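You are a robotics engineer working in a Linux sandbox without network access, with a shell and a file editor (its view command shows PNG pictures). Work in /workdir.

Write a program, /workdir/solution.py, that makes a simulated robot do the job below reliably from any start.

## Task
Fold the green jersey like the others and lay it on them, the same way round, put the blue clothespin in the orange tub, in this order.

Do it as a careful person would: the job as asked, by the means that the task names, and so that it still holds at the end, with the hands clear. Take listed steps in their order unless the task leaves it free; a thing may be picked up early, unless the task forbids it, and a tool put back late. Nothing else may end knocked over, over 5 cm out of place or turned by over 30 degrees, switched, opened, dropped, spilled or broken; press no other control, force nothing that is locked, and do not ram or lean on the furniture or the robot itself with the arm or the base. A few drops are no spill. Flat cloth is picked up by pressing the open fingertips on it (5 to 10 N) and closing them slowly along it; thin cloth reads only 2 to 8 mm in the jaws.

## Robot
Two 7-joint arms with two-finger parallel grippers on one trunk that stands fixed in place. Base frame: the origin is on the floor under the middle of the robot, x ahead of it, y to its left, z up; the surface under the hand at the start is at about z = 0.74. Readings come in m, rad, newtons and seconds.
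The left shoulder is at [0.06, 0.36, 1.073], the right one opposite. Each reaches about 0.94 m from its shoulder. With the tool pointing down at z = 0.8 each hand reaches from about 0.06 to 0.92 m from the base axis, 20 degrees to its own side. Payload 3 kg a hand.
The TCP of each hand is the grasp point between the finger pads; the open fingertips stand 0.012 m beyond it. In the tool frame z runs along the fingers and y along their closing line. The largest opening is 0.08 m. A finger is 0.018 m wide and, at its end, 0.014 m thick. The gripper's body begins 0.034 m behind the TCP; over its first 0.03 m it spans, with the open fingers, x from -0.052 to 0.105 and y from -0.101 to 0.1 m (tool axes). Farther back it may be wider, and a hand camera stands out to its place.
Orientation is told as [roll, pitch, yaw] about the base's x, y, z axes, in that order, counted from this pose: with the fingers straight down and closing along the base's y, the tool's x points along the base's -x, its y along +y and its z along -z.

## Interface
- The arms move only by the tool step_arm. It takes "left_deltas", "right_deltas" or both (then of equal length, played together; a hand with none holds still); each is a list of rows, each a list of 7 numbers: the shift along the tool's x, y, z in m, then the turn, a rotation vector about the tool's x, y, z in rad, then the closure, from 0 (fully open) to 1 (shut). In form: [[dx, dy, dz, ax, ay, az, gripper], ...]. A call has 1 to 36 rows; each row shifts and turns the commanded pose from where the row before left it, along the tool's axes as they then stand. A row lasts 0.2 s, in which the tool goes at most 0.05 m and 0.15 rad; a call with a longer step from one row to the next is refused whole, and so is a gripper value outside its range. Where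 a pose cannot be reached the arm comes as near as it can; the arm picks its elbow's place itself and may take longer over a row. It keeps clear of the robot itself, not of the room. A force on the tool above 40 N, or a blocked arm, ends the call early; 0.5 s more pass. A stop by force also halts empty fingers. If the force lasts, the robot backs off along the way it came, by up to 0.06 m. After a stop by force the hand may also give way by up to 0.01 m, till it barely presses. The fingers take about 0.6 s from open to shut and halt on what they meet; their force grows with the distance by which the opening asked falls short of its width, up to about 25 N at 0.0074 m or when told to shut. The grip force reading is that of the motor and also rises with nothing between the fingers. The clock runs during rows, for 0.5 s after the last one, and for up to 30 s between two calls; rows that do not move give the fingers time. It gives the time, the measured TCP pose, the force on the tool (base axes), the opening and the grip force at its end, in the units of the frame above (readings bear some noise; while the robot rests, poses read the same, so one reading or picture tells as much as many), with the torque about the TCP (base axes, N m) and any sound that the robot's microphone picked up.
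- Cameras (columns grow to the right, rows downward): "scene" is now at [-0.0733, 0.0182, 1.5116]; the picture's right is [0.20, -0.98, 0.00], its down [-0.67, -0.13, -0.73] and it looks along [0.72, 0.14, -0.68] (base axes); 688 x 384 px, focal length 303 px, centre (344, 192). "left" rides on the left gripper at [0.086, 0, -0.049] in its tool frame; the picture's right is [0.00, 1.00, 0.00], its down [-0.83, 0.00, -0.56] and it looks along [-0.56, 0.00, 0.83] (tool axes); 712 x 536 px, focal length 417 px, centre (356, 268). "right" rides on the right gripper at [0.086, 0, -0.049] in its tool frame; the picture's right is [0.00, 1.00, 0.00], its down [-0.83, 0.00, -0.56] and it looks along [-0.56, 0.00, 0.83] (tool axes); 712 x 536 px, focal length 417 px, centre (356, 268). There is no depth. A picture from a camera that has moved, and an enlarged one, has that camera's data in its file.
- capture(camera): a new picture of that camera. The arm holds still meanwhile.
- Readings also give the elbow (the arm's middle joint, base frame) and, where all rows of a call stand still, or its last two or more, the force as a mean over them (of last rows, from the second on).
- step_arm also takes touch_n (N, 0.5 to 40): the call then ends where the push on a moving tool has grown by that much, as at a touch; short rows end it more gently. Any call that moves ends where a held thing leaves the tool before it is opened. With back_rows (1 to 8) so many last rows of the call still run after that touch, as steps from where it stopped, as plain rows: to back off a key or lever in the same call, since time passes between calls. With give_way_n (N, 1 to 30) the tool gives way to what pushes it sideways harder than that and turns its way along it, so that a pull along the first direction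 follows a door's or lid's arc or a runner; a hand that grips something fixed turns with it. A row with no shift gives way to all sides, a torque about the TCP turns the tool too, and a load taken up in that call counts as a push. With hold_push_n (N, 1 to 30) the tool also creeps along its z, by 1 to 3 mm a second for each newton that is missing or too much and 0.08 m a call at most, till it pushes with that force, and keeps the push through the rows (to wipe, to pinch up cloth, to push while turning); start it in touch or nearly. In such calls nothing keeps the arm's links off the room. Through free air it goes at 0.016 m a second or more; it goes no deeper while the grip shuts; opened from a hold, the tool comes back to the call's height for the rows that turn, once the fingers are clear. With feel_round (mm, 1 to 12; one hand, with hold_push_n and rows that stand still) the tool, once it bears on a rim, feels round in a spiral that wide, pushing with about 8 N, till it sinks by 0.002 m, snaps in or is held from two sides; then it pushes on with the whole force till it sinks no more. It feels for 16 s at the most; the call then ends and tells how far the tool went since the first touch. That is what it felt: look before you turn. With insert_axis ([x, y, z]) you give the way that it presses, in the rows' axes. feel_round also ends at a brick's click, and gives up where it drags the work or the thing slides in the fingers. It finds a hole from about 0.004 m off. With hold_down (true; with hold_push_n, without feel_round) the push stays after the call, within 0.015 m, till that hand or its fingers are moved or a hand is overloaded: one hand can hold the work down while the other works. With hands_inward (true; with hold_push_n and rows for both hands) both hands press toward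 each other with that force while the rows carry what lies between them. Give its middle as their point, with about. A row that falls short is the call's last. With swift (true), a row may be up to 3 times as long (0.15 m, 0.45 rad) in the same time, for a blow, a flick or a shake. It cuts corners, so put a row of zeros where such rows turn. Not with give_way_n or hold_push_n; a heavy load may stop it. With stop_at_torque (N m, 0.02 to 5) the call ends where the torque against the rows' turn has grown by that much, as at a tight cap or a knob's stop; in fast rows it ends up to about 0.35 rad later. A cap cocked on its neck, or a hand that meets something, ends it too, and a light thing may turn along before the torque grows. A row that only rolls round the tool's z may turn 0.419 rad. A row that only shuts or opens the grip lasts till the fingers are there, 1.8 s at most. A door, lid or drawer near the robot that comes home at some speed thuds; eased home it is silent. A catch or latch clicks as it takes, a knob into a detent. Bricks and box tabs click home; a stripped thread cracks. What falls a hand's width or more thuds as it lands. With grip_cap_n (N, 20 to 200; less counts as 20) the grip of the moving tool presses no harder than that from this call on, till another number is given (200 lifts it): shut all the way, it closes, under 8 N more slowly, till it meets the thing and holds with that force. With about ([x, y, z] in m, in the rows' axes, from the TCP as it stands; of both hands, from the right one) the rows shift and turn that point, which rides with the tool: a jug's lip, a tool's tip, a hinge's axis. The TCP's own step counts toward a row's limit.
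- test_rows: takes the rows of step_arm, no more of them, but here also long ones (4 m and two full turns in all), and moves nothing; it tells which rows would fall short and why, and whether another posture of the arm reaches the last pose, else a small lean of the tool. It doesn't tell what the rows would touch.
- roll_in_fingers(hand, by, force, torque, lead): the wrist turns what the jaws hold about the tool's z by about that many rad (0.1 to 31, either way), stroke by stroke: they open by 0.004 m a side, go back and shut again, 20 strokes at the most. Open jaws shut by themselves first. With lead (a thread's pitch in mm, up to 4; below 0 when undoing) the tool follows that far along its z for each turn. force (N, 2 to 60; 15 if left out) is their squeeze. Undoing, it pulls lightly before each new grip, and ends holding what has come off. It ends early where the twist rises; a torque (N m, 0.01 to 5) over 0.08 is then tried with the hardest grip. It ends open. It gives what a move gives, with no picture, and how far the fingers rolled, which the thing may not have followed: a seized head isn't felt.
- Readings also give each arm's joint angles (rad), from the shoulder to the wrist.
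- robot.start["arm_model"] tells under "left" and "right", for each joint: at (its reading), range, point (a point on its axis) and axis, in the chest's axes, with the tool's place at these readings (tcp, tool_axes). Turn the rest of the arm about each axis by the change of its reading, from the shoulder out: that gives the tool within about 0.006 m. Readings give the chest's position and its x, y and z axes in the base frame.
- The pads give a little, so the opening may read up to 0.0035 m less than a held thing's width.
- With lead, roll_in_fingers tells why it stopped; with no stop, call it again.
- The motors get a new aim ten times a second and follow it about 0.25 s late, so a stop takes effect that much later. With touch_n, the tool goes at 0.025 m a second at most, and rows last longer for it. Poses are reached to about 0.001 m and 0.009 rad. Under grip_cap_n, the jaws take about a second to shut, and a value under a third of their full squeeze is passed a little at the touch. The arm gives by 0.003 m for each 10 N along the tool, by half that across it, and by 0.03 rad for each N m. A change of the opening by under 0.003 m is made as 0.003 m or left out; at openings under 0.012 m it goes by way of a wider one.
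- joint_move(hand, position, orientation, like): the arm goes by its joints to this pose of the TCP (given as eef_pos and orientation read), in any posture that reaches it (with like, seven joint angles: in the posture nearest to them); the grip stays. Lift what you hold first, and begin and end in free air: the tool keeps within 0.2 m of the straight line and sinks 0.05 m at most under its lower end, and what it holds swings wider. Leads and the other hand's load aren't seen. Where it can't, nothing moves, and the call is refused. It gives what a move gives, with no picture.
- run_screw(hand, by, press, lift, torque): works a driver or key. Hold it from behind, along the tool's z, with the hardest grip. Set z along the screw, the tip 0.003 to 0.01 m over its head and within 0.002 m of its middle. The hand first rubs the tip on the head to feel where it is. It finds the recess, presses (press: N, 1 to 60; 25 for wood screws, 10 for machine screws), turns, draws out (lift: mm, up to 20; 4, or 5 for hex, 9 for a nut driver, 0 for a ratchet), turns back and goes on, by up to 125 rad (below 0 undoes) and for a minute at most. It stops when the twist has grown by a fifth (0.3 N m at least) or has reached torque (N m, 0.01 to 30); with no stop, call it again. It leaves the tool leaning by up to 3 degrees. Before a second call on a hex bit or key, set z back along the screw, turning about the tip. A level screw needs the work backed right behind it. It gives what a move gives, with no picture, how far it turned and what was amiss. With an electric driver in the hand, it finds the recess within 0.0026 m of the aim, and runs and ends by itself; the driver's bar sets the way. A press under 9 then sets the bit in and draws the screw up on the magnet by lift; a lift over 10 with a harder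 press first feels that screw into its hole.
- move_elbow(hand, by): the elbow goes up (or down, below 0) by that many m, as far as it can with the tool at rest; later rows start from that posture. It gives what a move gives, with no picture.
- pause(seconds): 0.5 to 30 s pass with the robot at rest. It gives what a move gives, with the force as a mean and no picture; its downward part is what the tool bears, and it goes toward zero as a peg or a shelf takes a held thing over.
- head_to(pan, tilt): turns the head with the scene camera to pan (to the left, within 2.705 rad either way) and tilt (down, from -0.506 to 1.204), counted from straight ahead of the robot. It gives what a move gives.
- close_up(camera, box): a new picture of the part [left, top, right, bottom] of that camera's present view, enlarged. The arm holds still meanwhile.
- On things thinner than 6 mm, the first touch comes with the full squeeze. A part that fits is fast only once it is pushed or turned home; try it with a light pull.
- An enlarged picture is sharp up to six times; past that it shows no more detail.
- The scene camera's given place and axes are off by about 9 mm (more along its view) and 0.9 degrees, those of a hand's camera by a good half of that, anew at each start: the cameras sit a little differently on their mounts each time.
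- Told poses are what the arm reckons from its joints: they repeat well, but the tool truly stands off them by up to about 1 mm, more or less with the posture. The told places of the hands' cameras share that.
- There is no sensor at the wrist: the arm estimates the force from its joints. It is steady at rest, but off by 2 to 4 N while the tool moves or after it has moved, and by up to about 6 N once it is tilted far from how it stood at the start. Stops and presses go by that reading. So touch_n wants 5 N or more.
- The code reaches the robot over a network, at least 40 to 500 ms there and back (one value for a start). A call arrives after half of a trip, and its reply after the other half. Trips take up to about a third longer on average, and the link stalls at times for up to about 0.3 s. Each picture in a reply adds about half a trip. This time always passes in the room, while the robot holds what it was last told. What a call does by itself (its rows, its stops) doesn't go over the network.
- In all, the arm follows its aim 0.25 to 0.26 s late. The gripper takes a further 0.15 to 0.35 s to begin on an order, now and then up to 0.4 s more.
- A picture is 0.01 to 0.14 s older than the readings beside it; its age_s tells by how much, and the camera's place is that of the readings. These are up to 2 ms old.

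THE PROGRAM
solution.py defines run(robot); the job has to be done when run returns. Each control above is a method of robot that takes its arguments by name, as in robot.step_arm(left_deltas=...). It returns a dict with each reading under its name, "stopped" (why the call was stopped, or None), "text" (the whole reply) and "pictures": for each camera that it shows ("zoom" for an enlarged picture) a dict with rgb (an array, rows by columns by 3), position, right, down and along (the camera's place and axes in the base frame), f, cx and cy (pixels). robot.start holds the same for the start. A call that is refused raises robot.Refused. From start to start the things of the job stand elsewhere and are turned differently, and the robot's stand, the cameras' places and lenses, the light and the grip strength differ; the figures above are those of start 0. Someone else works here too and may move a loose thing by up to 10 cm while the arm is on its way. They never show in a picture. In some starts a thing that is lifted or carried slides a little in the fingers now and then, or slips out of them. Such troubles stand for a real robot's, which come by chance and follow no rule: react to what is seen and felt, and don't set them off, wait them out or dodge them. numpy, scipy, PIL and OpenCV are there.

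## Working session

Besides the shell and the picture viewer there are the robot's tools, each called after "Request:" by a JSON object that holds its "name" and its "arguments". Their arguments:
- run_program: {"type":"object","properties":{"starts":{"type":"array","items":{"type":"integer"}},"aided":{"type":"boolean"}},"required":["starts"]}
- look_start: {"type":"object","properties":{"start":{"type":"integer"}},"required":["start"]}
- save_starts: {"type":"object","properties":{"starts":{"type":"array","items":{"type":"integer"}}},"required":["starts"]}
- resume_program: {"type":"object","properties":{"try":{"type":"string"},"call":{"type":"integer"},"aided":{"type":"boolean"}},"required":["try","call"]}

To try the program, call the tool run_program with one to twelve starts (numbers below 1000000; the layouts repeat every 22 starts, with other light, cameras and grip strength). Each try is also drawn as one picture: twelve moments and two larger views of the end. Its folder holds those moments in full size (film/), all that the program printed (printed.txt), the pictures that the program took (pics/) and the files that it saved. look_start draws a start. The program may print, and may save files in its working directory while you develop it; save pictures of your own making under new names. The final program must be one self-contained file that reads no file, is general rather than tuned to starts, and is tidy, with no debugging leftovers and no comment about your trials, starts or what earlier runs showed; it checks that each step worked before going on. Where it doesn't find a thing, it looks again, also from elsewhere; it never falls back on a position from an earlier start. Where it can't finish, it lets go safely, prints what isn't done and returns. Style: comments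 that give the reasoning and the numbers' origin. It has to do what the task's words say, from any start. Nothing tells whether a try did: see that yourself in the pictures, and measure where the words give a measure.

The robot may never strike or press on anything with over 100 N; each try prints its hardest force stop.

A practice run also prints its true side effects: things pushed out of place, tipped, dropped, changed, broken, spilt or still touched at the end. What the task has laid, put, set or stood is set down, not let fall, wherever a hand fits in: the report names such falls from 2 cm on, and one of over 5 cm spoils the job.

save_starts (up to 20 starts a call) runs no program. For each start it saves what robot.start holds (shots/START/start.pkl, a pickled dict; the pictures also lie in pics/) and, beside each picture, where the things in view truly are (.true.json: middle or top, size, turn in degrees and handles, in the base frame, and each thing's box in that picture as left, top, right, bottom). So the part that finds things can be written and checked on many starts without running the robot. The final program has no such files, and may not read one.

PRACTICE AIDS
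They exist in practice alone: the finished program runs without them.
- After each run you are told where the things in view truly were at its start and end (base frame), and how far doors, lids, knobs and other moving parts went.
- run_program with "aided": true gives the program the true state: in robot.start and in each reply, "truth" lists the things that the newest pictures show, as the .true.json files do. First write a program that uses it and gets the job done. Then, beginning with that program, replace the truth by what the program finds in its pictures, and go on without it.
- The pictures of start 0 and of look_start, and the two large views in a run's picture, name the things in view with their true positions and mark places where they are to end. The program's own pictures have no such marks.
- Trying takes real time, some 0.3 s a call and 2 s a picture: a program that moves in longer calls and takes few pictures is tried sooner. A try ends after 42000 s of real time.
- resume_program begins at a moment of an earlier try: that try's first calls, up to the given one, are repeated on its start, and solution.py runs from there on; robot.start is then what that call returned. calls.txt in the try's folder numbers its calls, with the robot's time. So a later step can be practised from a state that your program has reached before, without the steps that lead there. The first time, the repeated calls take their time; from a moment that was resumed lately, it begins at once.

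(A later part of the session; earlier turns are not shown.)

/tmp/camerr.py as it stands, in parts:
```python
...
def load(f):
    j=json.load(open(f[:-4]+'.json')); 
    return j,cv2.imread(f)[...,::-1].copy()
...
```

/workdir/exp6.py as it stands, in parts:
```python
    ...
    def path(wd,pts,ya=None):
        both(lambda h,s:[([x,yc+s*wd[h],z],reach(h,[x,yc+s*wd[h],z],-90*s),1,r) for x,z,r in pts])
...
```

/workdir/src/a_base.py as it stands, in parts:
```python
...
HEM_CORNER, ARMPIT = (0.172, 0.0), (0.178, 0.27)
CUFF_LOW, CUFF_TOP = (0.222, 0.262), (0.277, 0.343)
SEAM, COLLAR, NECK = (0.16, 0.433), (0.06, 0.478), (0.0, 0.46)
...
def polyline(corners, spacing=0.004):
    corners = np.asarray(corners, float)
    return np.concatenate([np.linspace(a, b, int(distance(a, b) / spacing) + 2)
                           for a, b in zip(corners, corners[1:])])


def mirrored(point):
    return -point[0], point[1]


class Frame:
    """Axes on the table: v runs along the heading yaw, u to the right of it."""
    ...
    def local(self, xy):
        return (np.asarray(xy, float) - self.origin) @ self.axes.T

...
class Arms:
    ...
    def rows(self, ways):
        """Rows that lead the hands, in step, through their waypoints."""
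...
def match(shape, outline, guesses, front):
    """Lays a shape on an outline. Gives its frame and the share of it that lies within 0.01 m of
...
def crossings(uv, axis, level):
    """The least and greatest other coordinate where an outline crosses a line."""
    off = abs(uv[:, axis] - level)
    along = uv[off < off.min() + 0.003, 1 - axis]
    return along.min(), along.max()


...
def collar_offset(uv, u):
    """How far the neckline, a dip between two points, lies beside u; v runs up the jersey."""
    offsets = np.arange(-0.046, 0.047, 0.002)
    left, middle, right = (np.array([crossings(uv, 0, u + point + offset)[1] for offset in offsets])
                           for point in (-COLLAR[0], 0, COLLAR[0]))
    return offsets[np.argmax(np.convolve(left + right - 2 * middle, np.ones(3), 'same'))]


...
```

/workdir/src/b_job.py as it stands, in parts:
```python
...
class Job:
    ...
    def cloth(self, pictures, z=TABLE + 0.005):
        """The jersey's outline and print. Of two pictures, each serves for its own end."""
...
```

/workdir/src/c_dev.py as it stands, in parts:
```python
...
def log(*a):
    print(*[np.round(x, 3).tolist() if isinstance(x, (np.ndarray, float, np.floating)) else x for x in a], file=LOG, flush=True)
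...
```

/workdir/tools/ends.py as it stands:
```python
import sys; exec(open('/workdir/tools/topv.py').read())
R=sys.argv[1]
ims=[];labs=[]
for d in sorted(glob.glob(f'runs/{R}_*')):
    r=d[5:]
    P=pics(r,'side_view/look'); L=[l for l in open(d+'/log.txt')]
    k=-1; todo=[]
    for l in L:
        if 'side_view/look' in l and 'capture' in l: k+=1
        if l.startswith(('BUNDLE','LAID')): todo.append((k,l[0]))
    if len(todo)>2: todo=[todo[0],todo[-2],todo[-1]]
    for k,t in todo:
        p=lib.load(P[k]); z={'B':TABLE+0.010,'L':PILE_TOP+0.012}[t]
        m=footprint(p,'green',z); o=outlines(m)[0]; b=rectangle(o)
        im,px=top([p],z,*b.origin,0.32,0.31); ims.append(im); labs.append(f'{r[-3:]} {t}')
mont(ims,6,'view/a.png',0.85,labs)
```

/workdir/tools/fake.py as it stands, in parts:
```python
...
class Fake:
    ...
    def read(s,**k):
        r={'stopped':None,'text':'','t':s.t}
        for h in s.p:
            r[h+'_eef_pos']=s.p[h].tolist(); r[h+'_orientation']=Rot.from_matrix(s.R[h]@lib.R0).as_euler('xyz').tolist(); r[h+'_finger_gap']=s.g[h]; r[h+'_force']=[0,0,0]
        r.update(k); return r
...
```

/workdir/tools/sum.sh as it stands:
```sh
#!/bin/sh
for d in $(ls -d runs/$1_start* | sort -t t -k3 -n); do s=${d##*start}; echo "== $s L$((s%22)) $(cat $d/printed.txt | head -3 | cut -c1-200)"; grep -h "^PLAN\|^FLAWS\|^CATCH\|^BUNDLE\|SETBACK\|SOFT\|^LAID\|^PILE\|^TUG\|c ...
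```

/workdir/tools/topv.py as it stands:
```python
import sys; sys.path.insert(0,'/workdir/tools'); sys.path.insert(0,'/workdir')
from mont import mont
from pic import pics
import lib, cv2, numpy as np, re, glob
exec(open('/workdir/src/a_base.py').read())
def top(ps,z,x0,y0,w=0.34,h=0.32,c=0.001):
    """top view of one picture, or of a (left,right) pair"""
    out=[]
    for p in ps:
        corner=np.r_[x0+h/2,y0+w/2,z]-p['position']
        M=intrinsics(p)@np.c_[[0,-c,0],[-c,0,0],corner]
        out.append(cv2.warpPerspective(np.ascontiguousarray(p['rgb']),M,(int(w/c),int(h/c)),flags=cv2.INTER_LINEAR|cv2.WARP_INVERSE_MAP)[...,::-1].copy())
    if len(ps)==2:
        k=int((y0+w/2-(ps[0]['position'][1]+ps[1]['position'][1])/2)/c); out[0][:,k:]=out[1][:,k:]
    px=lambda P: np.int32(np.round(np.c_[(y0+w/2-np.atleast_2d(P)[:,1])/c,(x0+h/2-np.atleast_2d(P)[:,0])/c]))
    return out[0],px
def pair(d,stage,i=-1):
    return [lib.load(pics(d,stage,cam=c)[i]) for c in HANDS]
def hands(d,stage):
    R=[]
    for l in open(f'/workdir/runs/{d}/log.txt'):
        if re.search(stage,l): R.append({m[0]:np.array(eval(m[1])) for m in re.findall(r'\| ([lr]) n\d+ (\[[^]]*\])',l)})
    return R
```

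```bash
cd /workdir; grep -h -B2 -A1 "out of reach" runs/023_start366/log.txt | sed 's/F\[[^]]*\]//g' | head -8 | cut -c1-700; echo; grep -h -B4 -A2 "out of reach" runs/023_start372/log.txt | sed 's/F\[[^]]*\]//g' | head -9 | cut -c1-700; cat src/p_arms.py src/h_probe.py; tools/sum.sh 023 150 | grep -A12 "== 37[12]"
```

```text
#108 lay_on_pile/take_bundle   real 15 t 261.7 | l n22 [0.7642, -0.0546, 0.9788]  gap 0.0654 q[0.1, 1.1, 1.0, 1.0, -1.1, 1.2, -2.2] | r n22 [0.6023, -0.301, 0.9297]  gap 0.0638 q[0.6, 0.2, -0.5, 2.2, 0.1, 0.7, 0.0]
#109 lay_on_pile/take_bundle   real 5 t 263.9 | r n7 [0.6022, -0.0509, 0.8199]  gap 0.0638 q[1.1, 0.7, -0.6, 2.2, 0.1, -0.0, 0.7]
#110 take_bundle/pinch   real 5 t 265.5 | l n8 [0.7661, -0.0547, 0.8342]  gap 0.0654 q[0.1, 1.3, 0.9, 1.0, -1.2, 1.0, -2.1] | r n8 [0.6022, -0.051, 0.79]  gap 0.0638 q[1.1, 0.7, -0.5, 2.2, 0.1, -0.1, 0.7] !! None ['left hand out of reach, approached as far as the arm can: row 4 (row 4: the arm would meet the other arm; short by 0.044 m and 0.0 rad)']
SETBACK the left hand fell short of its aim
--
#168 spread/take_diagonal   real 135 t 369.1 | l n14 [0.6405, 0.1127, 1.3305]  gap 0.0064 q[-2.1, -0.5, 2.0, 0.9, 0.5, 1.9, -1.4] | r n14 [0.6405, -0.1125, 1.3303]  gap 0.0025 q[2.9, -0.6, -1.9, 0.9, -0.6, 1.9, -0.9]
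#169 take_diagonal/release   real 67 t 371.0 | l n3 [0.6405, 0.1125, 1.3599]  gap 0.0445 q[-2.4, -0.7, 2.2, 0.4, 0.7, 2.1, -1.3]
#170 _caught/catch_corner   real 85 t 374.5 | l n19 [0.5956, 0.3272, 1.1956]  gap 0.0445 q[-1.4, -0.4, 1.2, 1.8, 0.5, 1.5, -1.1] | r n19 [0.6522, -0.0913, 1.3298]  gap 0.0025 q[2.9, -0.7, -1.7, 0.9, -0.8, 1.9, -0.7] !! None ['right hand out of reach, approached as far as the arm can: row 7 (row 7: joint 1 at its end (1 is at the shoulder); short by 0.006 m and 0.035 rad)']

#90 fold_in_half/through   real 221 t 206.8 | l n24 [0.7738, 0.0493, 0.9058]  gap 0.0079 q[0.2, 1.0, 0.4, 1.0, -0.4, 1.2, -2.6] | r n24 [0.61, 0.0513, 0.9053]  gap 0.0036 q[1.0, 0.5, -0.3, 1.9, -1.1, 0.5, -1.5]
#91 fold_in_half/hem_under_hands capture right real 5 t None
   hem_under_hands [0.026, 0.278]
#92 fold_in_half/through   real 174 t 211.3 | l n10 [0.7956, -0.0166, 0.7743]  gap 0.0079 q[0.0, 1.4, 0.9, 0.9, -1.1, 0.9, -2.3] | r n10 [0.6315, -0.0165, 0.7754]  gap 0.0036 q[0.9, 0.8, -0.4, 1.9, -1.1, 0.2, -1.4]
#93 fold_in_half/release   real 86 t 213.5 | r n5 [0.6314, -0.0714, 0.7945]  gap 0.0295 q[0.9, 0.7, -0.5, 2.0, -1.3, 0.1, -1.3] !! None ['right hand out of reach, approached as far as the arm can: row 5 (row 5: the arm would meet the other arm; short by 0.011 m and 0.0 rad)']
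#94 fold_and_lay/fold_in_half   real 28 t 214.4 | r n3 [0.6313, -0.0739, 0.7946]  gap 0.0295 q[0.9, 0.7, -0.5, 2.0, -1.3, 0.1, -1.3] !! None ['right hand out of reach, approached as far as the arm can: row 1 (row 1: the arm would meet the other arm; short by 0.034 m and 0.105 rad)']
SETBACK the right hand fell short of its aim
#95 lay_aside/part   real 77 t 216.4 | l n7 [0.7652, 0.163, 0.9338]  gap 0.0077 q[-0.6, 1.0, 1.1, 1.6, -1.0, 0.9, -2.4]
#96 lay_aside/release   real 57 t 218.1 | r n3 [0.6305, -0.0732, 0.8542]  gap 0.0446 q[0.8, 0.5, -0.4, 2.1, -1.1, 0.2, -1.5]

def run(robot):
    spy = Spy(robot); J = Job(spy); A = J.arms; UP = 0.085
    J.front, J.hem = {0: (0.51, -0.24), 1: (0.51, -0.13), 2: (0.56, -0.3)}[START % 5]
    J.pile = Frame((0.7, -0.5), 10, np.array([0.205, 0.23])); J.width = 0.21
    rows = A.rows
    def lifted(ways):
        return rows({h: [w if w.at is None or w.at[2] > 0.84 else w._replace(at=[*w.at[:2], 0.84 + (w.at[2] - 0.75) * 0.05]) for w in W] for h, W in ways.items()})
    A.rows = lifted
    A.holds = lambda h: A.asked[h] == 0
    A.gap = lambda h: max(0.004, A.readings[h + '_finger_gap'])
    st = Frame((J.front + 0.125, J.hem), 90)
    O = polyline([[.105, 0], [.105, .455], COLLAR, NECK, mirrored(COLLAR), [-.105, .455], [-.105, 0], [.105, 0]], 0.002)
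    J.cloth = lambda *a: (st.world(O), None); A.picture = lambda *a: None
    J.hem_under_hands = lambda s, e: e
    def bundle(x, y, yaw):
        J.from_above(x, y, 0.2); A.rest(['left']); A.look('right', J.pile.origin, 90)
        A.move({'right': [To([x - 0.09, y, 0.93], posture(-90), 0.045)]}); A.rest()
    J.bundle = bundle
    try: J.fold_in_half()
    except Setback: pass

def truth(self, tag):
    T = self.robot.truth
    red, blue = [Frame(T[f'folded {c} soccer jersey']['centre'][:2], T[f'folded {c} soccer jersey']['yaw'] + 90) for c in ('red', 'blue')]
    log('PILE', tag, 'red', red, 'rel', self.pile.local(red.origin), round(wrap(red.yaw - self.pile.yaw)), 'blue', red.local(blue.origin), wrap(blue.yaw - red.yaw))
def probe(robot):
    job = Job(robot); job.locate_heap()
    job.pan = np.arctan2(job.heap.origin[1], job.heap.origin[0] + 0.07)
    job.pile = job.search(find_pile, 'the pile', job.overview(job.pan))[0]; job.locate_pile(); truth(job, 'start')
    home = job.pile; away = Frame((home.origin[0] - 0.12, home.origin[1] - 0.09), home.yaw + 40)
    for push, step in ((15, 0.016), (15, 0.008), (15, 0.016), (12, 0.016), (18, 0.016), (15, 0.008), (15, 0.025)):
        for goal in (away, home):
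            PUSH[0], STEP[0] = push, step; job.drag_pile(goal, PILE_TOP); want = job.pile
            pic = job.arms.look('right', job.pile.origin, 90); truth(job, f'N{push}/{step}'); job.pile = find_pile(pic) or want
_run = probe
== 371 L19 Attempt 1 at the fold: a move was stopped: stopped in row 5 (left hand): the held thing left the tool; the commanded pose is now the measured one.
Attempt 2 at the fold: the jersey hangs too low.
Attempt 3 at the fold: the jersey hangs too low.
CATCH right 0.521 gap 2.5 hem corners from lower/upper [np.float64(0.03), np.float64(0.01)]
FLAWS the first side fold is crooked [-0.004, 0.02, 0.005]
FLAWS the second side fold is crooked [0.0, -0.008, 0.004, 0.004, 0.022]
#84 fold_in_half/through   real 89 t 214.8 | l n20 [0.7286, 0.2149, 0.8261]  gap 0.0  | r n20 [0.5505, 0.2098, 0.8254]  gap 0.0028  !! stopped in row 
SETBACK a move was stopped: stopped in row 5 (left hand): the held thing left the tool; the commanded pose is now the measured one
CATCH right 0.489 gap 2.5 hem corners from lower/upper [np.float64(0.03), np.float64(0.14)]
SETBACK the jersey hangs too low
#137 fold_and_lay/lay_aside   real 151 t 326.2 | r n31 [0.6626, 0.0213, 0.9373]  gap 0.0025  !! None ['right hand out of reach, approached as far as t
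SETBACK the right hand fell short of its aim
#139 fold_and_lay/let_go   real 119 t 331.8 | r n3 [0.6622, 0.0209, 0.7905]  gap 0.0025  !! None ['right hand out of reach, approached as far as the a
--
== 372 L20 Attempt 1 at the fold: the right hand fell short of its aim.
Attempt 2 at the fold: the jersey hangs too low.
Attempt 3 at the fold: the jersey hangs too low.
CATCH right 0.535 gap 2.3 hem corners from lower/upper [np.float64(0.03), np.float64(0.01)]
FLAWS the first side fold is crooked [0.02, 0.018, -0.001]
FLAWS the second side fold is crooked [-0.01, 0.004, 0.006, 0.016, 0.02]
#93 fold_in_half/release   real 86 t 213.5 | r n5 [0.6314, -0.0714, 0.7945]  gap 0.0295  !! None ['right hand out of reach, approached as far as the a
#94 fold_and_lay/fold_in_half   real 28 t 214.4 | r n3 [0.6313, -0.0739, 0.7946]  gap 0.0295  !! None ['right hand out of reach, approached as far as 
SETBACK the right hand fell short of its aim
#98 fold_and_lay/lay_aside   real 195 t 228.1 | l n35 [0.7394, -0.2314, 1.3059]  gap 0.0072  !! None ['left hand out of reach, approached as far as th
SETBACK the left hand fell short of its aim
#100 fold_and_lay/let_go   real 84 t 233.6 | l n3 [0.7393, -0.232, 0.8318]  gap 0.007  !! None ['left hand out of reach, approached as far as the arm 
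SETBACK the left hand fell short of its aim
```

```bash
cd /workdir; for s in 023_start365 023_start354 022_start347 022_start342 022_start330 022_start333 022_start337 022_start341; do echo == $s; grep -h "^PILE\|^LAID\|find_pile F" runs/$s/log.txt | cut -c1-260; done; python3 tools/ends.py 023 2>&1 | tail -3; ls runs/023_start365/pics | tail -22
```

```text
== 023_start365
   find_pile F(0.837,-0.710 -29.0 0.200x0.222)
   find_pile F(0.834,-0.745 -29.0 0.202x0.224)
   find_pile F(0.834,-0.745 -29.0 0.202x0.224)
   find_pile F(0.624,-0.292 23.4 0.200x0.227)
LAID [-0.001, 0.001] 0.994 [0.216, 0.236] [0.2, 0.227] out 0.009 corner 0.014
PILE laid F(0.624,-0.292 23.4 0.200x0.227) [('red ', [0.622, -0.288, 0.771], 24.0), ('blue', [0.636, -0.29, 0.75], 21.0)] green [0.616, -0.289, 0.794] None 0.819
LAID [-0.027, -0.008] 13.572 [0.214, 0.239] [0.2, 0.227] out 0.005 corner 0.018
PILE laid F(0.834,-0.745 -29.0 0.200x0.227) [('red ', [0.838, -0.717, 0.771], -21.0), ('blue', [0.844, -0.726, 0.75], -24.0)] green [0.832, -0.717, 0.793] None 0.82
LAID [-0.023, -0.004] 13.828 [0.215, 0.242] [0.2, 0.227] out 0.008 corner 0.024
PILE laid F(0.834,-0.745 -29.0 0.200x0.227) [('red ', [0.838, -0.719, 0.771], -22.0), ('blue', [0.844, -0.727, 0.75], -24.0)] green [0.83, -0.724, 0.793] None 0.82
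LAID [-0.017, -0.001] 12.111 [0.215, 0.244] [0.2, 0.227] out 0.008 corner 0.027
PILE laid F(0.834,-0.745 -29.0 0.200x0.227) [('red ', [0.838, -0.719, 0.771], -22.0), ('blue', [0.844, -0.727, 0.75], -24.0)] green [0.829, -0.729, 0.794] None 0.823
== 023_start354
   find_pile F(0.780,-0.448 -22.1 0.207x0.235)
   find_pile F(0.770,-0.425 -22.3 0.204x0.230)
   find_pile F(0.770,-0.425 -22.0 0.203x0.230)
   find_pile F(0.616,-0.292 23.3 0.204x0.230)
LAID [-0.006, 0.006] -6.949 [0.225, 0.235] [0.204, 0.23] out 0.009 corner 0.024
PILE laid F(0.616,-0.292 23.3 0.204x0.230) [('red ', [0.614, -0.284, 0.771], 24.0), ('blue', [0.627, -0.285, 0.75], 21.0)] green [0.618, -0.283, 0.794] None 0.815
LAID [-0.013, 0.0] -2.94 [0.226, 0.234] [0.204, 0.23] out 0.009 corner 0.025
PILE laid F(0.770,-0.425 -22.0 0.204x0.230) [('red ', [0.77, -0.409, 0.771], -16.0), ('blue', [0.777, -0.421, 0.75], -19.0)] green [0.775, -0.413, 0.794] None 0.815
== 022_start347
   find_pile F(0.777,-0.341 -27.8 0.209x0.238)
   find_pile F(0.760,-0.330 -28.1 0.209x0.235)
   find_pile F(0.759,-0.330 -28.0 0.208x0.234)
   find_pile F(0.609,-0.297 23.0 0.208x0.235)
LAID [0.006, -0.001] 1.226 [0.216, 0.241] [0.208, 0.235] out 0.005 corner 0.021
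PILE laid F(0.609,-0.297 23.0 0.208x0.235) [('red ', [0.609, -0.299, 0.771], 24.0), ('blue', [0.622, -0.3, 0.75], 21.0)] green [0.605, -0.307, 0.794] None 0.815
LAID [0.005, -0.0] 1.501 [0.216, 0.241] [0.208, 0.235] out 0.006 corner 0.02
PILE laid F(0.609,-0.297 23.0 0.208x0.235) [('red ', [0.609, -0.299, 0.771], 24.0), ('blue', [0.622, -0.3, 0.75], 21.0)] green [0.605, -0.307, 0.794] None 0.815
LAID [0.005, -0.01] 7.817 [0.219, 0.237] [0.208, 0.235] out 0.008 corner 0.019
PILE laid F(0.759,-0.330 -28.0 0.208x0.235) [('red ', [0.748, -0.322, 0.771], -20.0), ('blue', [0.755, -0.331, 0.75], -22.0)] green [0.742, -0.327, 0.793] None 0.813
== 022_start342
   find_pile F(0.776,-0.667 -0.6 0.207x0.228)
   find_pile F(0.782,-0.644 -0.3 0.200x0.223)
   find_pile F(0.781,-0.643 -0.3 0.199x0.221)
   find_pile F(0.613,-0.288 23.4 0.200x0.225)
LAID [0.011, -0.002] 1.608 [0.212, 0.23] [0.2, 0.225] out 0.01 corner 0.014
PILE laid F(0.613,-0.288 23.4 0.200x0.225) [('red ', [0.614, -0.287, 0.771], 23.0), ('blue', [0.626, -0.288, 0.75], 21.0)] green [0.61, -0.299, 0.793] None 0.817
LAID [0.01, -0.001] 1.608 [0.212, 0.23] [0.2, 0.225] out 0.01 corner 0.014
PILE laid F(0.613,-0.288 23.4 0.200x0.225) [('red ', [0.614, -0.287, 0.771], 23.0), ('blue', [0.626, -0.288, 0.75], 21.0)] green [0.61, -0.299, 0.793] None 0.816
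LAID [-0.001, -0.002] 3.13 [0.21, 0.234] [0.2, 0.225] out 0.011 corner 0.017
PILE laid F(0.781,-0.643 -0.3 0.200x0.225) [('red ', [0.777, -0.628, 0.771], 0.0), ('blue', [0.786, -0.636, 0.75], -2.0)] green [0.769, -0.639, 0.793] None 0.816
== 022_start330
   find_pile F(0.764,-0.288 22.2 0.203x0.228)
   find_pile F(0.791,-0.262 22.0 0.202x0.229)
   find_pile F(0.791,-0.262 21.3 0.202x0.228)
   find_pile F(0.619,-0.288 25.3 0.202x0.230)
LAID [0.006, 0.008] -0.831 [0.204, 0.232] [0.202, 0.23] out 0.008 corner 0.018
PILE laid F(0.619,-0.288 25.3 0.202x0.230) [('red ', [0.614, -0.288, 0.771], 24.0), ('blue', [0.627, -0.289, 0.75], 22.0)] green [0.62, -0.295, 0.795] None 0.816
LAID [0.005, 0.008] -1.18 [0.205, 0.232] [0.202, 0.23] out 0.009 corner 0.018
PILE laid F(0.619,-0.288 25.3 0.202x0.230) [('red ', [0.614, -0.288, 0.771], 24.0), ('blue', [0.627, -0.289, 0.75], 22.0)] green [0.621, -0.295, 0.794] None 0.816
LAID [0.003, 0.001] 2.59 [0.207, 0.229] [0.202, 0.23] out 0.008 corner 0.016
PILE laid F(0.791,-0.262 21.3 0.202x0.230) [('red ', [0.775, -0.263, 0.771], 26.0), ('blue', [0.788, -0.264, 0.75], 24.0)] green [0.785, -0.268, 0.794] None 0.814
== 022_start333
   find_pile F(0.763,-0.492 14.5 0.202x0.226)
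   find_pile F(0.758,-0.488 13.9 0.208x0.234)
   find_pile F(0.759,-0.488 14.0 0.208x0.234)
   find_pile F(0.607,-0.323 25.5 0.208x0.234)
LAID [0.004, -0.007] -1.627 [0.228, 0.246] [0.208, 0.234] out 0.004 corner 0.021
PILE laid F(0.607,-0.323 25.5 0.208x0.234) [('red ', [0.609, -0.32, 0.771], 25.0), ('blue', [0.621, -0.322, 0.75], 23.0)] green [0.599, -0.332, 0.794] None 0.817
LAID [0.003, -0.007] -1.976 [0.228, 0.246] [0.208, 0.234] out 0.003 corner 0.019
PILE laid F(0.607,-0.323 25.5 0.208x0.234) [('red ', [0.609, -0.32, 0.771], 25.0), ('blue', [0.621, -0.322, 0.75], 23.0)] green [0.6, -0.332, 0.794] None 0.817
LAID [-0.006, -0.009] 0.249 [0.224, 0.241] [0.208, 0.234] out 0.004 corner 0.017
PILE laid F(0.759,-0.488 14.0 0.208x0.234) [('red ', [0.754, -0.475, 0.771], 16.0), ('blue', [0.768, -0.473, 0.75], 14.0)] green [0.745, -0.488, 0.793] None 0.814
== 022_start337
   find_pile F(0.720,-0.495 15.3 0.207x0.233)
   find_pile F(0.696,-0.505 12.3 0.205x0.230)
   find_pile F(0.696,-0.506 12.7 0.206x0.231)
   find_pile F(0.615,-0.294 25.3 0.205x0.231)
LAID [0.007, -0.005] -0.549 [0.22, 0.238] [0.205, 0.231] out 0.006 corner 0.014
PILE laid F(0.615,-0.294 25.3 0.205x0.231) [('red ', [0.612, -0.297, 0.771], 25.0), ('blue', [0.625, -0.3, 0.75], 23.0)] green [0.605, -0.313, 0.795] None 0.822
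LAID [0.007, -0.004] -0.549 [0.22, 0.239] [0.205, 0.231] out 0.006 corner 0.015
PILE laid F(0.615,-0.294 25.3 0.205x0.231) [('red ', [0.612, -0.297, 0.771], 25.0), ('blue', [0.625, -0.3, 0.75], 23.0)] green [0.605, -0.313, 0.795] None 0.822
LAID [-0.007, -0.002] -1.275 [0.22, 0.236] [0.205, 0.231] out 0.008 corner 0.018
PILE laid F(0.696,-0.506 12.7 0.205x0.231) [('red ', [0.687, -0.488, 0.771], 14.0), ('blue', [0.701, -0.486, 0.75], 12.0)] green [0.68, -0.508, 0.794] None 0.823
== 022_start341
   find_pile F(0.820,-0.378 -16.9 0.201x0.225)
   find_pile F(0.837,-0.361 -16.1 0.197x0.221)
   find_pile F(0.838,-0.361 -16.5 0.197x0.221)
   find_pile F(0.611,-0.289 24.1 0.196x0.221)
LAID [0.005, 0.01] -2.353 [0.229, 0.219] [0.196, 0.221] out 0.01 corner 0.025
PILE laid F(0.611,-0.289 24.1 0.196x0.221) [('red ', [0.613, -0.288, 0.771], 24.0), ('blue', [0.626, -0.29, 0.75], 22.0)] green [0.621, -0.292, 0.794] None 0.815
LAID [0.005, 0.01] -1.818 [0.23, 0.22] [0.196, 0.221] out 0.005 corner 0.025
PILE laid F(0.611,-0.289 24.1 0.196x0.221) [('red ', [0.613, -0.288, 0.771], 24.0), ('blue', [0.626, -0.29, 0.75], 22.0)] green [0.622, -0.292, 0.794] None 0.816
LAID [0.001, 0.007] -0.616 [0.231, 0.217] [0.196, 0.221] out 0.009 corner 0.023
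PILE laid F(0.838,-0.361 -16.5 0.196x0.221) [('red ', [0.836, -0.354, 0.771], -15.0), ('blue', [0.843, -0.367, 0.75], -17.0)] green [0.842, -0.365, 0.793] None 0.816
184_right.json
184_right.png
186_zoom.json
186_zoom.png
199_right.json
199_right.png
201_zoom.json
201_zoom.png
216_right.json
216_right.png
218_zoom.json
218_zoom.png
222_right.json
222_right.png
230_right.json
230_right.png
232_right.json
232_right.png
234_right.json
234_right.png
243_right.json
243_right.png
```

```bash
cd /workdir; cat /tmp/camerr2.py; python3 /tmp/camerr2.py 2>&1 | tail -40; cat lib.py | head -60
```

```text
import pickle,numpy as np,cv2
G={}; exec(open('src/a_base.py').read(),G); globals().update({k:v for k,v in G.items() if k[0]!='_'})
R=[]
for name,J,fl,P in pickle.load(open('/tmp/rows.pkl','rb')):
    O=[]
    for j,rgb in P:
        p=dict(j,rgb=rgb); O.append(outlines(footprint(p,'green',0.743))[0])
    c=np.array(J['own_corners'])[:,:2]; hem=c[:2][np.argmin(c[:2,0])]; neck=np.array(J['neck'][:2])
    o=O[1]; mh=o[np.argmin(o.sum(axis=1))]; er=np.array([crossings(o,1,mh[1]+0.015)[0],crossings(o,0,mh[0]+0.015)[0]])-hem
    o=O[0]; u=neck[0]+collar_offset(o,neck[0]); el=np.array([u,crossings(o,0,u)[1]])-neck
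    R.append([*el,*er,fl[0][0],fl[0][2],*fl[1][:4]]); print(name,np.round(np.array(R[-1])*1000).astype(int).tolist())
R=np.array(R); print('mean',np.round(R.mean(0)*1000),'sd',np.round(R.std(0)*1000)); print(np.round(np.corrcoef(R.T)[[0,2]],2))
019_start308 [0, 0, -9, 1, -24, -8, 4, 6, -2, -28]
019_start309 [-2, -3, -15, 3, 2, -16, 16, -4, 0, -12]
019_start310 [2, -1, -8, 3, -6, -4, 10, -4, -4, -12]
019_start312 [-2, -4, 1, 6, 10, 3, -7, -1, 1, 6]
019_start314 [-4, 3, -11, 13, -14, -1, 12, 4, 2, -10]
019_start315 [2, 1, 0, 3, -10, 10, 4, -6, -4, -6]
019_start318 [0, 0, 0, 2, 0, 1, -2, -4, 0, -2]
019_start319 [-2, 0, -7, -3, 2, -13, 11, 1, -1, 2]
019_start321 [6, 2, -6, 1, -10, 15, 11, -7, -7, -12]
019_start324 [0, -2, 9, 10, 12, 7, -8, 0, 7, 18]
022_start330 [0, 0, 1, 1, 18, 0, -6, -4, 2, 6]
022_start333 [4, -2, -6, -2, 12, -15, 8, -6, -2, 4]
022_start335 [0, 8, -28, -6, -18, 16, 44, -6, -14, -20]
022_start337 [4, -1, -6, 3, 14, -2, -5, 3, 3, 10]
022_start340 [0, -1, -2, 0, 8, -7, 5, 5, 7, 4]
022_start341 [-6, 7, -1, 9, -6, 6, 11, -3, 5, 0]
022_start342 [2, 2, -6, 6, -2, 13, 14, 2, -4, -2]
022_start343 [2, 1, 1, 3, 4, 2, 9, -3, -1, 6]
022_start344 [0, -1, -5, 7, -18, -13, 1, 6, 0, -12]
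022_start347 [0, 1, -7, 5, 16, -8, 4, -9, 0, 6]
022_start348 [-2, 1, -7, 4, -2, -20, 0, 0, 10, -8]
023_start354 [-8, -3, -4, -7, 14, -14, -4, 16, 24, 16]
023_start357 [8, -5, -1, -1, -20, 21, 2, -28, -40, -28]
023_start362 [0, 1, -4, -1, -4, -1, 14, 0, -2, -6]
023_start365 [8, 1, -1, 2, -6, 7, 8, -14, -30, -18]
023_start366 [2, -3, -5, 0, 12, 6, 8, 0, 2, 10]
023_start368 [0, 3, -4, -1, -6, 14, 12, 0, 0, -4]
023_start370 [2, -1, -3, -2, -8, 2, 8, -8, -4, 0]
023_start371 [0, 7, 2, 3, -4, 5, 0, -8, 4, 4]
023_start372 [0, 1, -4, -6, 20, -1, -10, 4, 6, 16]
mean [ 1.  0. -5.  2. -0.  0.  6. -2. -1. -2.] sd [ 3.  3.  6.  5. 12. 10. 10.  7. 11. 12.]
[[ 1.   -0.19  0.11 -0.12 -0.18  0.45  0.05 -0.67 -0.77 -0.35]
 [ 0.11 -0.29  1.    0.28  0.33  0.13 -0.76 -0.08  0.12  0.46]]
import time, os, json, numpy as np
from scipy.spatial.transform import Rotation as Rot
R0=np.diag([-1.,1.,-1.])
A=np.array
def rmat(rpy): return Rot.from_euler('xyz',rpy).as_matrix()@R0
def ori(head=0,tilt=0,roll=0):
    "tool leaning by tilt (deg) toward the heading head, rolled about its own z"
    return Rot.from_euler('ZY',[head,-tilt],degrees=True).as_matrix()@R0@Rot.from_euler('z',roll,degrees=True).as_matrix()
def rv2m(v):
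    t=np.linalg.norm(v)
    if t<1e-12: return np.eye(3)
    k=v/t;K=A([[0,-k[2],k[1]],[k[2],0,-k[0]],[-k[1],k[0],0]])
    return np.eye(3)+np.sin(t)*K+(1-np.cos(t))*K@K
def m2rv(R): return Rot.from_matrix(R).as_rotvec()
class Kin:
    def __init__(s,m,chest=(0,0,1.073)):
        s.at=A(m['at']);s.rng=A(m['range']);s.pt=A(m['point'])+chest;s.ax=A(m['axis']);s.ax/=np.linalg.norm(s.ax,axis=1)[:,None]
        s.tcp=A(m['tcp'])+chest;u,_,v=np.linalg.svd(A(m['tool_axes']).T);s.R=u@v
    def fk(s,q):
        R=np.eye(3);t=np.zeros(3);P=[];X=[]
        for i in range(7):
            P.append(R@s.pt[i]+t);X.append(R@s.ax[i])
            r=rv2m(s.ax[i]*(q[i]-s.at[i]));t=t+R@(s.pt[i]-r@s.pt[i]);R=R@r
        return R@s.tcp+t,R@s.R,A(P),A(X)
    def ik(s,p,R,q,n=40):
        q=A(q,float);mid=s.rng.mean(1);half=(s.rng[:,1]-s.rng[:,0])/2
        for it in range(n):
            pp,RR,P,X=s.fk(q)
            e=np.r_[p-pp,0.3*m2rv(R@RR.T)]
            J=np.r_[np.cross(X,pp-P).T,0.3*X.T]
            Ji=J.T@np.linalg.inv(J@J.T+1e-4*np.eye(6))
            u=(q-mid)/half
            dq=Ji@e
            if it<n-8: dq+=(np.eye(7)-Ji@J)@(-0.3*u**5)
            dq*=min(1,0.25/max(1e-9,abs(dq).max()))
            q=np.clip(q+dq,s.rng[:,0],s.rng[:,1])
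        pp,RR,P,X=s.fk(q)
        return q,np.linalg.norm(p-pp),np.linalg.norm(m2rv(R@RR.T)),P
def project(pic,P):
    d=A(P)-pic['position'];z=d@pic['along']
    return np.stack([pic['cx']+pic['f']*(d@pic['right'])/z,pic['cy']+pic['f']*(d@pic['down'])/z],-1)
def ray(pic,uv):
    uv=A(uv,float);return A(pic['along'])+((uv[...,:1]-pic['cx'])*A(pic['right'])+(uv[...,1:]-pic['cy'])*A(pic['down']))/pic['f']
def on_plane(pic,uv,z):
    r=ray(pic,uv);return A(pic['position'])+r*((z-pic['position'][2])/r[...,2:])
def load(path):
    import cv2
    p={k:(A(v) if isinstance(v,list) else v) for k,v in json.load(open(path[:-4]+'.json')).items()}
    p['rgb']=cv2.imread(path)[...,::-1].copy();return p
class Bot:
    def __init__(s,robot):
        s.r=robot;s.f=open('log.txt','w');s.st=robot.start;s.truth=s.st.get('truth');s.t0=time.time();s.n=0
        s.g={h:(0. if s.st[h+'_finger_gap']>0.07 else 1. if s.st[h+'_finger_gap']<0.015 else 1-s.st[h+'_finger_gap']/0.08) for h in('left','right')}
    def pose(s,h): return A(s.st[h+'_eef_pos']),rmat(s.st[h+'_orientation'])
    def call(s,name,**k):
        t=time.time();r=getattr(s.r,name)(**k);s.n+=1
        if 'left_eef_pos' in r: s.st=r
        if r.get('truth'): s.truth=r['truth']
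        x=s.st;msg=f'#{s.n} {name} real {time.time()-t:.0f} t {x["t"]}'
        if name=='step_arm':
```

```bash
cd /workdir; cat > /tmp/col.py <<'E'
import pickle,numpy as np,cv2
G={}; exec(open('src/a_base.py').read()+open('src/b_job.py').read(),G); globals().update({k:v for k,v in G.items() if k[0]!='_'})
R=[]
for name,J,fl,P in pickle.load(open('/tmp/rows.pkl','rb')):
    pics=[dict(j,rgb=rgb) for j,rgb in P]
    outline,white=Job.cloth(None,pics)
    shape = polyline([SEAM, COLLAR, NECK] + [mirrored(p) for p in (COLLAR, SEAM, CUFF_TOP, CUFF_LOW, ARMPIT, HEM_CORNER)] + [HEM_CORNER, ARMPIT])
    guess = Frame((outline[:, 0].max() - 0.18, outline[:, 1].min()), 90)
    jersey, share = match(shape, outline, [guess], 0.56 if int(name[-3:])%22 in (14,20) else 0.51)
    uv=jersey.local(outline); co=collar_offset(uv,0); c=np.array(J['own_corners'])[:,:2]
    R.append([co,jersey.local(J['neck'][:2])[0],crossings(uv,1,0.03)[0]+.172,crossings(uv,1,0.03)[1]-.172,jersey.local(white.mean(0))[0],fl[0][0],fl[0][2],fl[1][3]]); print(name,round(share,2),round(jersey.yaw,1),np.round(np.array(R[-1])*1000).astype(int).tolist())
R=np.array(R); print('mean',np.round(R.mean(0)*1000),'sd',np.round(R.std(0)*1000)); print(np.round(np.corrcoef(R.T)[[5,6,7]],2))
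E
python3 /tmp/col.py; python3 tools/mont.py view/a.png 6 1 $(for s in 019_start308 022_start330 022_start335 023_start357 022_start344 023_start372; do ls runs/$s/top*flat_jersey* | head -1; done) $(for s in 019_start308 022_start330 022_start335 023_start357 022_start344 023_start372; do ls runs/$s/top*near* | head -1; done) $(for s in 019_start308 022_start330 022_start335 023_start357 022_start344 023_start372; do ls runs/$s/top*strip* | head -1; done)
```

```text
019_start308 0.7 93.1 [0, -4, 1, -61, -9223372036854775808, -24, -8, -28]
019_start309 0.53 92.7 [-44, 72, 55, 2, -9223372036854775808, 2, -16, -12]
019_start310 0.71 88.8 [0, -1, 1, -56, -9223372036854775808, -6, -4, -12]
019_start312 0.44 89.8 [22, 25, 38, -40, -9223372036854775808, 10, 3, 6]
019_start314 0.33 89.7 [44, 55, 52, -14, -9223372036854775808, -14, -1, -10]
019_start315 0.37 92.0 [18, 128, 120, 44, -9223372036854775808, -10, 10, -6]
019_start318 0.39 90.8 [-22, 90, 91, 19, -9223372036854775808, 0, 1, -2]
019_start319 0.44 93.3 [-2, 113, 72, 19, -9223372036854775808, 2, -13, 2]
019_start321 0.21 40.0 [-44, 34, 461, 122, -9223372036854775808, -10, 15, -12]
019_start324 0.54 92.6 [-34, 84, 81, 2, -9223372036854775808, 12, 7, 18]
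022_start330 0.5 91.3 [-34, 79, 78, 2, -9223372036854775808, 18, 0, 6]
022_start333 0.52 90.3 [-34, 83, 50, 6, -9223372036854775808, 12, -15, 4]
022_start335 0.64 87.8 [2, 2, 3, -48, -9223372036854775808, -18, 16, -20]
022_start337 0.48 90.8 [-38, 76, 71, 3, -9223372036854775808, 14, -2, 10]
022_start340 0.51 91.8 [-34, 81, 63, 5, -9223372036854775808, 8, -7, 4]
022_start341 0.39 96.6 [12, 134, 96, 22, -9223372036854775808, -6, 6, 0]
022_start342 0.4 93.9 [0, 114, 96, 19, -9223372036854775808, -2, 13, -2]
022_start343 0.53 91.1 [-30, 86, 73, 1, -9223372036854775808, 4, 2, 6]
022_start344 0.72 91.8 [-42, 71, 57, -1, -9223372036854775808, -18, -13, -12]
022_start347 0.41 88.9 [32, 34, 40, -14, -9223372036854775808, 16, -8, 6]
022_start348 0.7 90.9 [-4, -2, 1, -49, -9223372036854775808, -2, -20, -8]
023_start354 0.56 91.3 [44, 67, 64, 2, -9223372036854775808, 14, -14, 16]
023_start357 0.36 90.1 [-6, 97, 107, 31, -9223372036854775808, -20, 21, -28]
023_start362 0.42 86.3 [44, 64, 84, 21, -9223372036854775808, -4, -1, -6]
023_start365 0.38 88.9 [-18, 94, 94, 28, -9223372036854775808, -6, 7, -18]
023_start366 0.73 91.5 [-22, 98, 73, 3, -9223372036854775808, 12, 6, 10]
023_start368 0.4 94.6 [-8, 113, 91, 17, -9223372036854775808, -6, 14, -4]
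023_start370 0.44 88.7 [40, 38, 43, -21, -9223372036854775808, -8, 2, 0]
023_start371 0.33 85.3 [44, 58, 102, 33, -9223372036854775808, -4, 5, 4]
023_start372 0.61 92.2 [-18, 103, 75, 6, -9223372036854775808, 20, -1, 16]
mean [-4. 70. 78.  3. nan -0.  0. -2.] sd [29. 38. 78. 34. nan 12. 10. 12.]
[[-0.18  0.23 -0.08  0.01   nan  1.   -0.31  0.88]
 [ 0.05  0.26  0.43  0.41   nan -0.31  1.   -0.2 ]
 [ 0.    0.33 -0.04  0.07   nan  0.88 -0.2   1.  ]]/tmp/col.py:11: RuntimeWarning: Mean of empty slice.
  R.append([co,jersey.local(J['neck'][:2])[0],crossings(uv,1,0.03)[0]+.172,crossings(uv,1,0.03)[1]-.172,jersey.local(white.mean(0))[0],fl[0][0],fl[0][2],fl[1][3]]); print(name,round(share,2),round(jersey.yaw,1),np.round(np.array(R[-1])*1000).astype(int).tolist())
numpy/_core/_methods.py:136: RuntimeWarning: invalid value encountered in divide
  ret = um.true_divide(
/tmp/col.py:11: RuntimeWarning: invalid value encountered in cast
  R.append([co,jersey.local(J['neck'][:2])[0],crossings(uv,1,0.03)[0]+.172,crossings(uv,1,0.03)[1]-.172,jersey.local(white.mean(0))[0],fl[0][0],fl[0][2],fl[1][3]]); print(name,round(share,2),round(jersey.yaw,1),np.round(np.array(R[-1])*1000).astype(int).tolist())
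```

View /workdir/view/a.png

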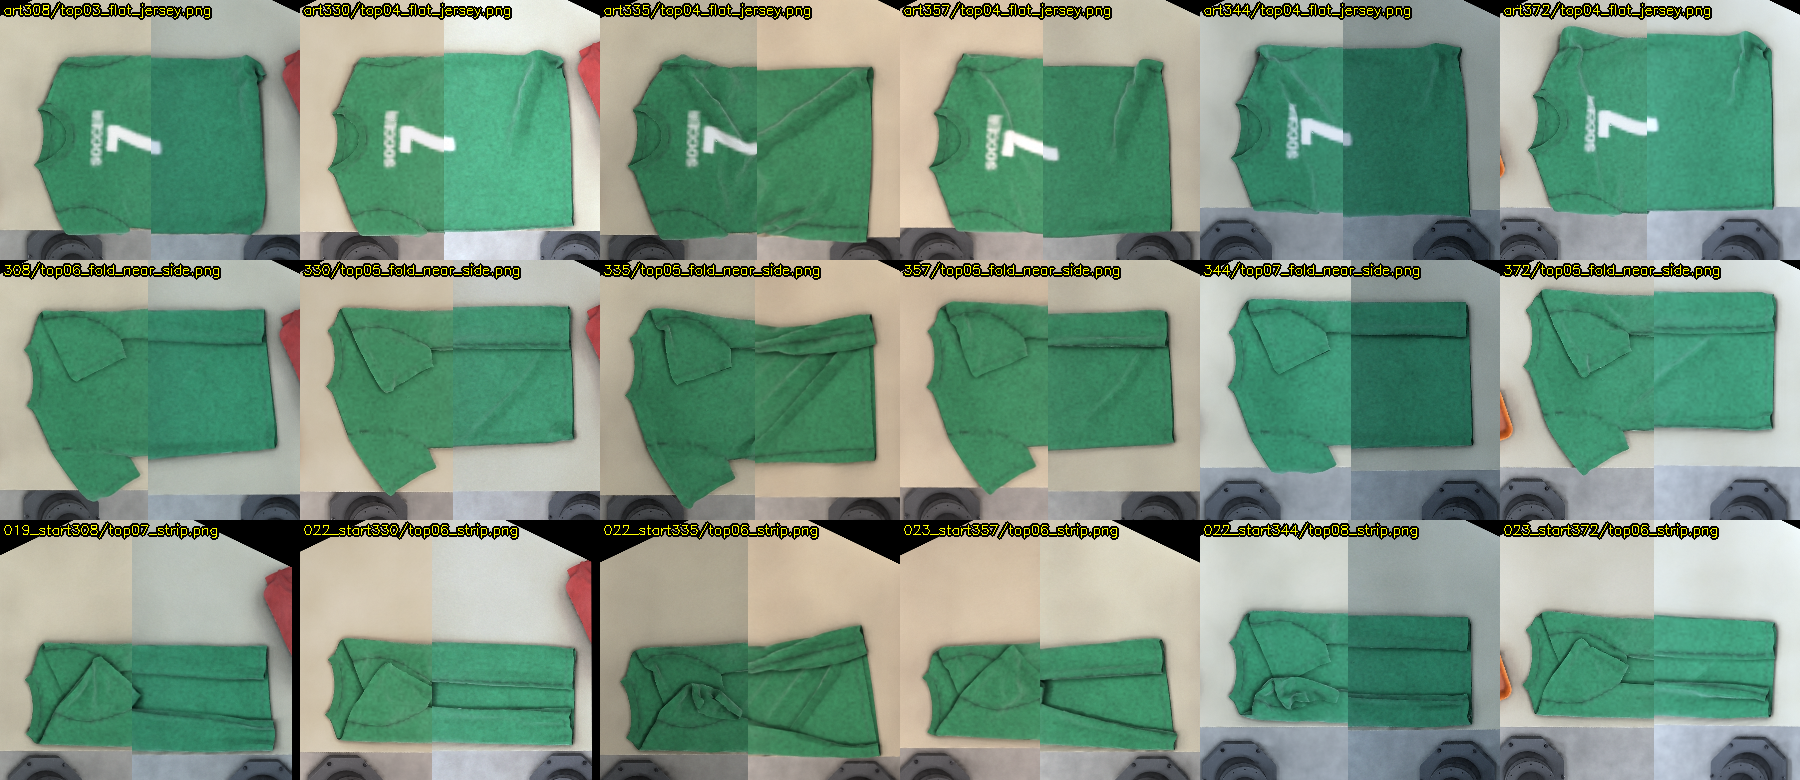

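```bash
cd /workdir; cat > /tmp/col.py <<'E'
import pickle,numpy as np,cv2,re,sys,glob
sys.path.insert(0,'.'); import lib
G={}; exec(open('src/a_base.py').read()+open('src/b_job.py').read(),G); globals().update({k:v for k,v in G.items() if k[0]!='_'})
R=[]
for name,J,fl,P in pickle.load(open('/tmp/rows.pkl','rb')):
    L=open(f'runs/{name}/log.txt').read(); L=L[:L.index('FLAWS')]
    ns=re.findall(r'#(\d+) \S*flat_jersey\S* capture (\w+)|#(\d+) \S*from_above capture (\w+)',L)
    ns=[(int(a or c),b or d) for a,b,c,d in ns][-4:-2]
    pics=[lib.load(f'runs/{name}/pics/{n:03d}_{h}.png') for n,h in ns]
    outline,white=Job.cloth(None,pics)
    shape = polyline([SEAM, COLLAR, NECK] + [mirrored(p) for p in (COLLAR, SEAM, CUFF_TOP, CUFF_LOW, ARMPIT, HEM_CORNER)] + [HEM_CORNER, ARMPIT])
    guess = Frame((outline[:, 0].max() - 0.18, outline[:, 1].min()), 90)
    jersey, share = match(shape, outline, [guess], 0.56 if int(name[-3:])%22 in (14,20) else 0.51)
    uv=jersey.local(outline); co=collar_offset(uv,0)
    R.append([co,crossings(uv,1,0.03)[0]+.172,crossings(uv,1,0.03)[1]-.172,jersey.local(white.mean(0))[0],fl[0][0],fl[0][2],fl[1][3]]); print(name,round(share,2),round(jersey.yaw,1),np.round(np.array(R[-1])*1000).astype(int).tolist())
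R=np.array(R); print('mean',np.round(R.mean(0)*1000),'sd',np.round(R.std(0)*1000)); print(np.round(np.corrcoef(R.T)[[4,5,6]],2))
E
python3 /tmp/col.py 2>&1 | tail -36
```

```text
Traceback (most recent call last):
  File "/tmp/col.py", line 9, in <module>
    pics=[lib.load(f'runs/{name}/pics/{n:03d}_{h}.png') for n,h in ns]
          ~~~~~~~~^^^^^^^^^^^^^^^^^^^^^^^^^^^^^^^^^^^^^
  File "/workdir/lib.py", line 48, in load
    p={k:(A(v) if isinstance(v,list) else v) for k,v in json.load(open(path[:-4]+'.json')).items()}
                                                                  ~~~~^^^^^^^^^^^^^^^^^^^
FileNotFoundError: [Errno 2] No such file or directory: 'runs/019_start308/pics/072_left.json'
```

```bash
cd /workdir; grep -n "capture" runs/023_start357/log.txt | sed -n 8,22p | cut -c1-100; ls runs/023_start357/pics | grep png | sed -n 8,30p | tr '\n' ' '; cat /tmp/camerr.py | head -30
```

```text
50:#32 inspect/look capture left real 1 t None
56:#37 take_tip/look capture left real 1 t None
59:#39 take_tip/look capture left real 2 t None
65:#44 _lowest/lowest_corner capture right real 5 t None
66:#45 _lowest/lowest_corner capture scene real 5 t None
70:#48 _lowest/lowest_corner capture right real 4 t None
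71:#49 _lowest/lowest_corner capture scene real 4 t None
79:#55 fold_and_lay/spread capture left real 4 t None
88:#62 flat_jersey/from_above capture left real 2 t None
89:#63 flat_jersey/from_above capture right real 2 t None
98:#70 fold_near_side/from_above capture left real 1 t None
99:#71 fold_near_side/from_above capture right real 2 t None
111:#81 strip/from_above capture left real 2 t None
112:#82 strip/from_above capture right real 2 t None
123:#90 take_tip/look capture left real 2 t None
014_left.png 016_left.png 026_left.png 028_left.png 030_left.png 039_left.png 045_left.png 048_left.png 055_right.png 056_scene.png 057_zoom.png 059_right.png 060_scene.png 061_zoom.png 068_left.png 077_left.png 078_right.png 089_left.png 090_right.png 102_left.png 103_right.png 110_zoom.png 113_left.png import glob,re,json,ast,cv2,numpy as np,sys
sys.path.insert(0,'/workdir')
G={}; exec(open('src/a_base.py').read(),G); globals().update({k:v for k,v in G.items() if k[0]!='_'})
def load(f):
    j=json.load(open(f[:-4]+'.json')); 
    return j,cv2.imread(f)[...,::-1].copy()
rows=[]
for d in sorted(glob.glob('runs/019_*')+glob.glob('runs/022_*')+glob.glob('runs/023_*')):
    L=open(d+'/log.txt').read().split('\n')
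    i=[k for k,l in enumerate(L) if 'fold_near_side/from_above' in l and 'capture left' in l]
    if not i: continue
    i=i[0]; J=next((ast.literal_eval(l[l.index('{'):]) for l in L[i:i+5] if l.strip().startswith('J ')),None)
    fl=[ast.literal_eval(l[l.index('['):]) for l in L[i:] if l.startswith('FLAWS')][:2]
    if not J or len(fl)<2 or len(fl[1])<5: continue
    n=sum('capture left' in l for l in L[:i+1]); f=sorted(glob.glob(d+'/pics/*_left.png'))[n]
    k=int(f.split('/')[-1][:3]); g=d+f'/pics/{k+1:03d}_right.png'
    P=[]
    for x in(f,g):
        j,rgb=load(x)
        if not rows and not P: print({a:b for a,b in j.items()})
        P.append((j,rgb))
    rows.append((d[5:],J,fl,P))
import pickle; pickle.dump(rows,open('/tmp/rows.pkl','wb')); print(len(rows))
```

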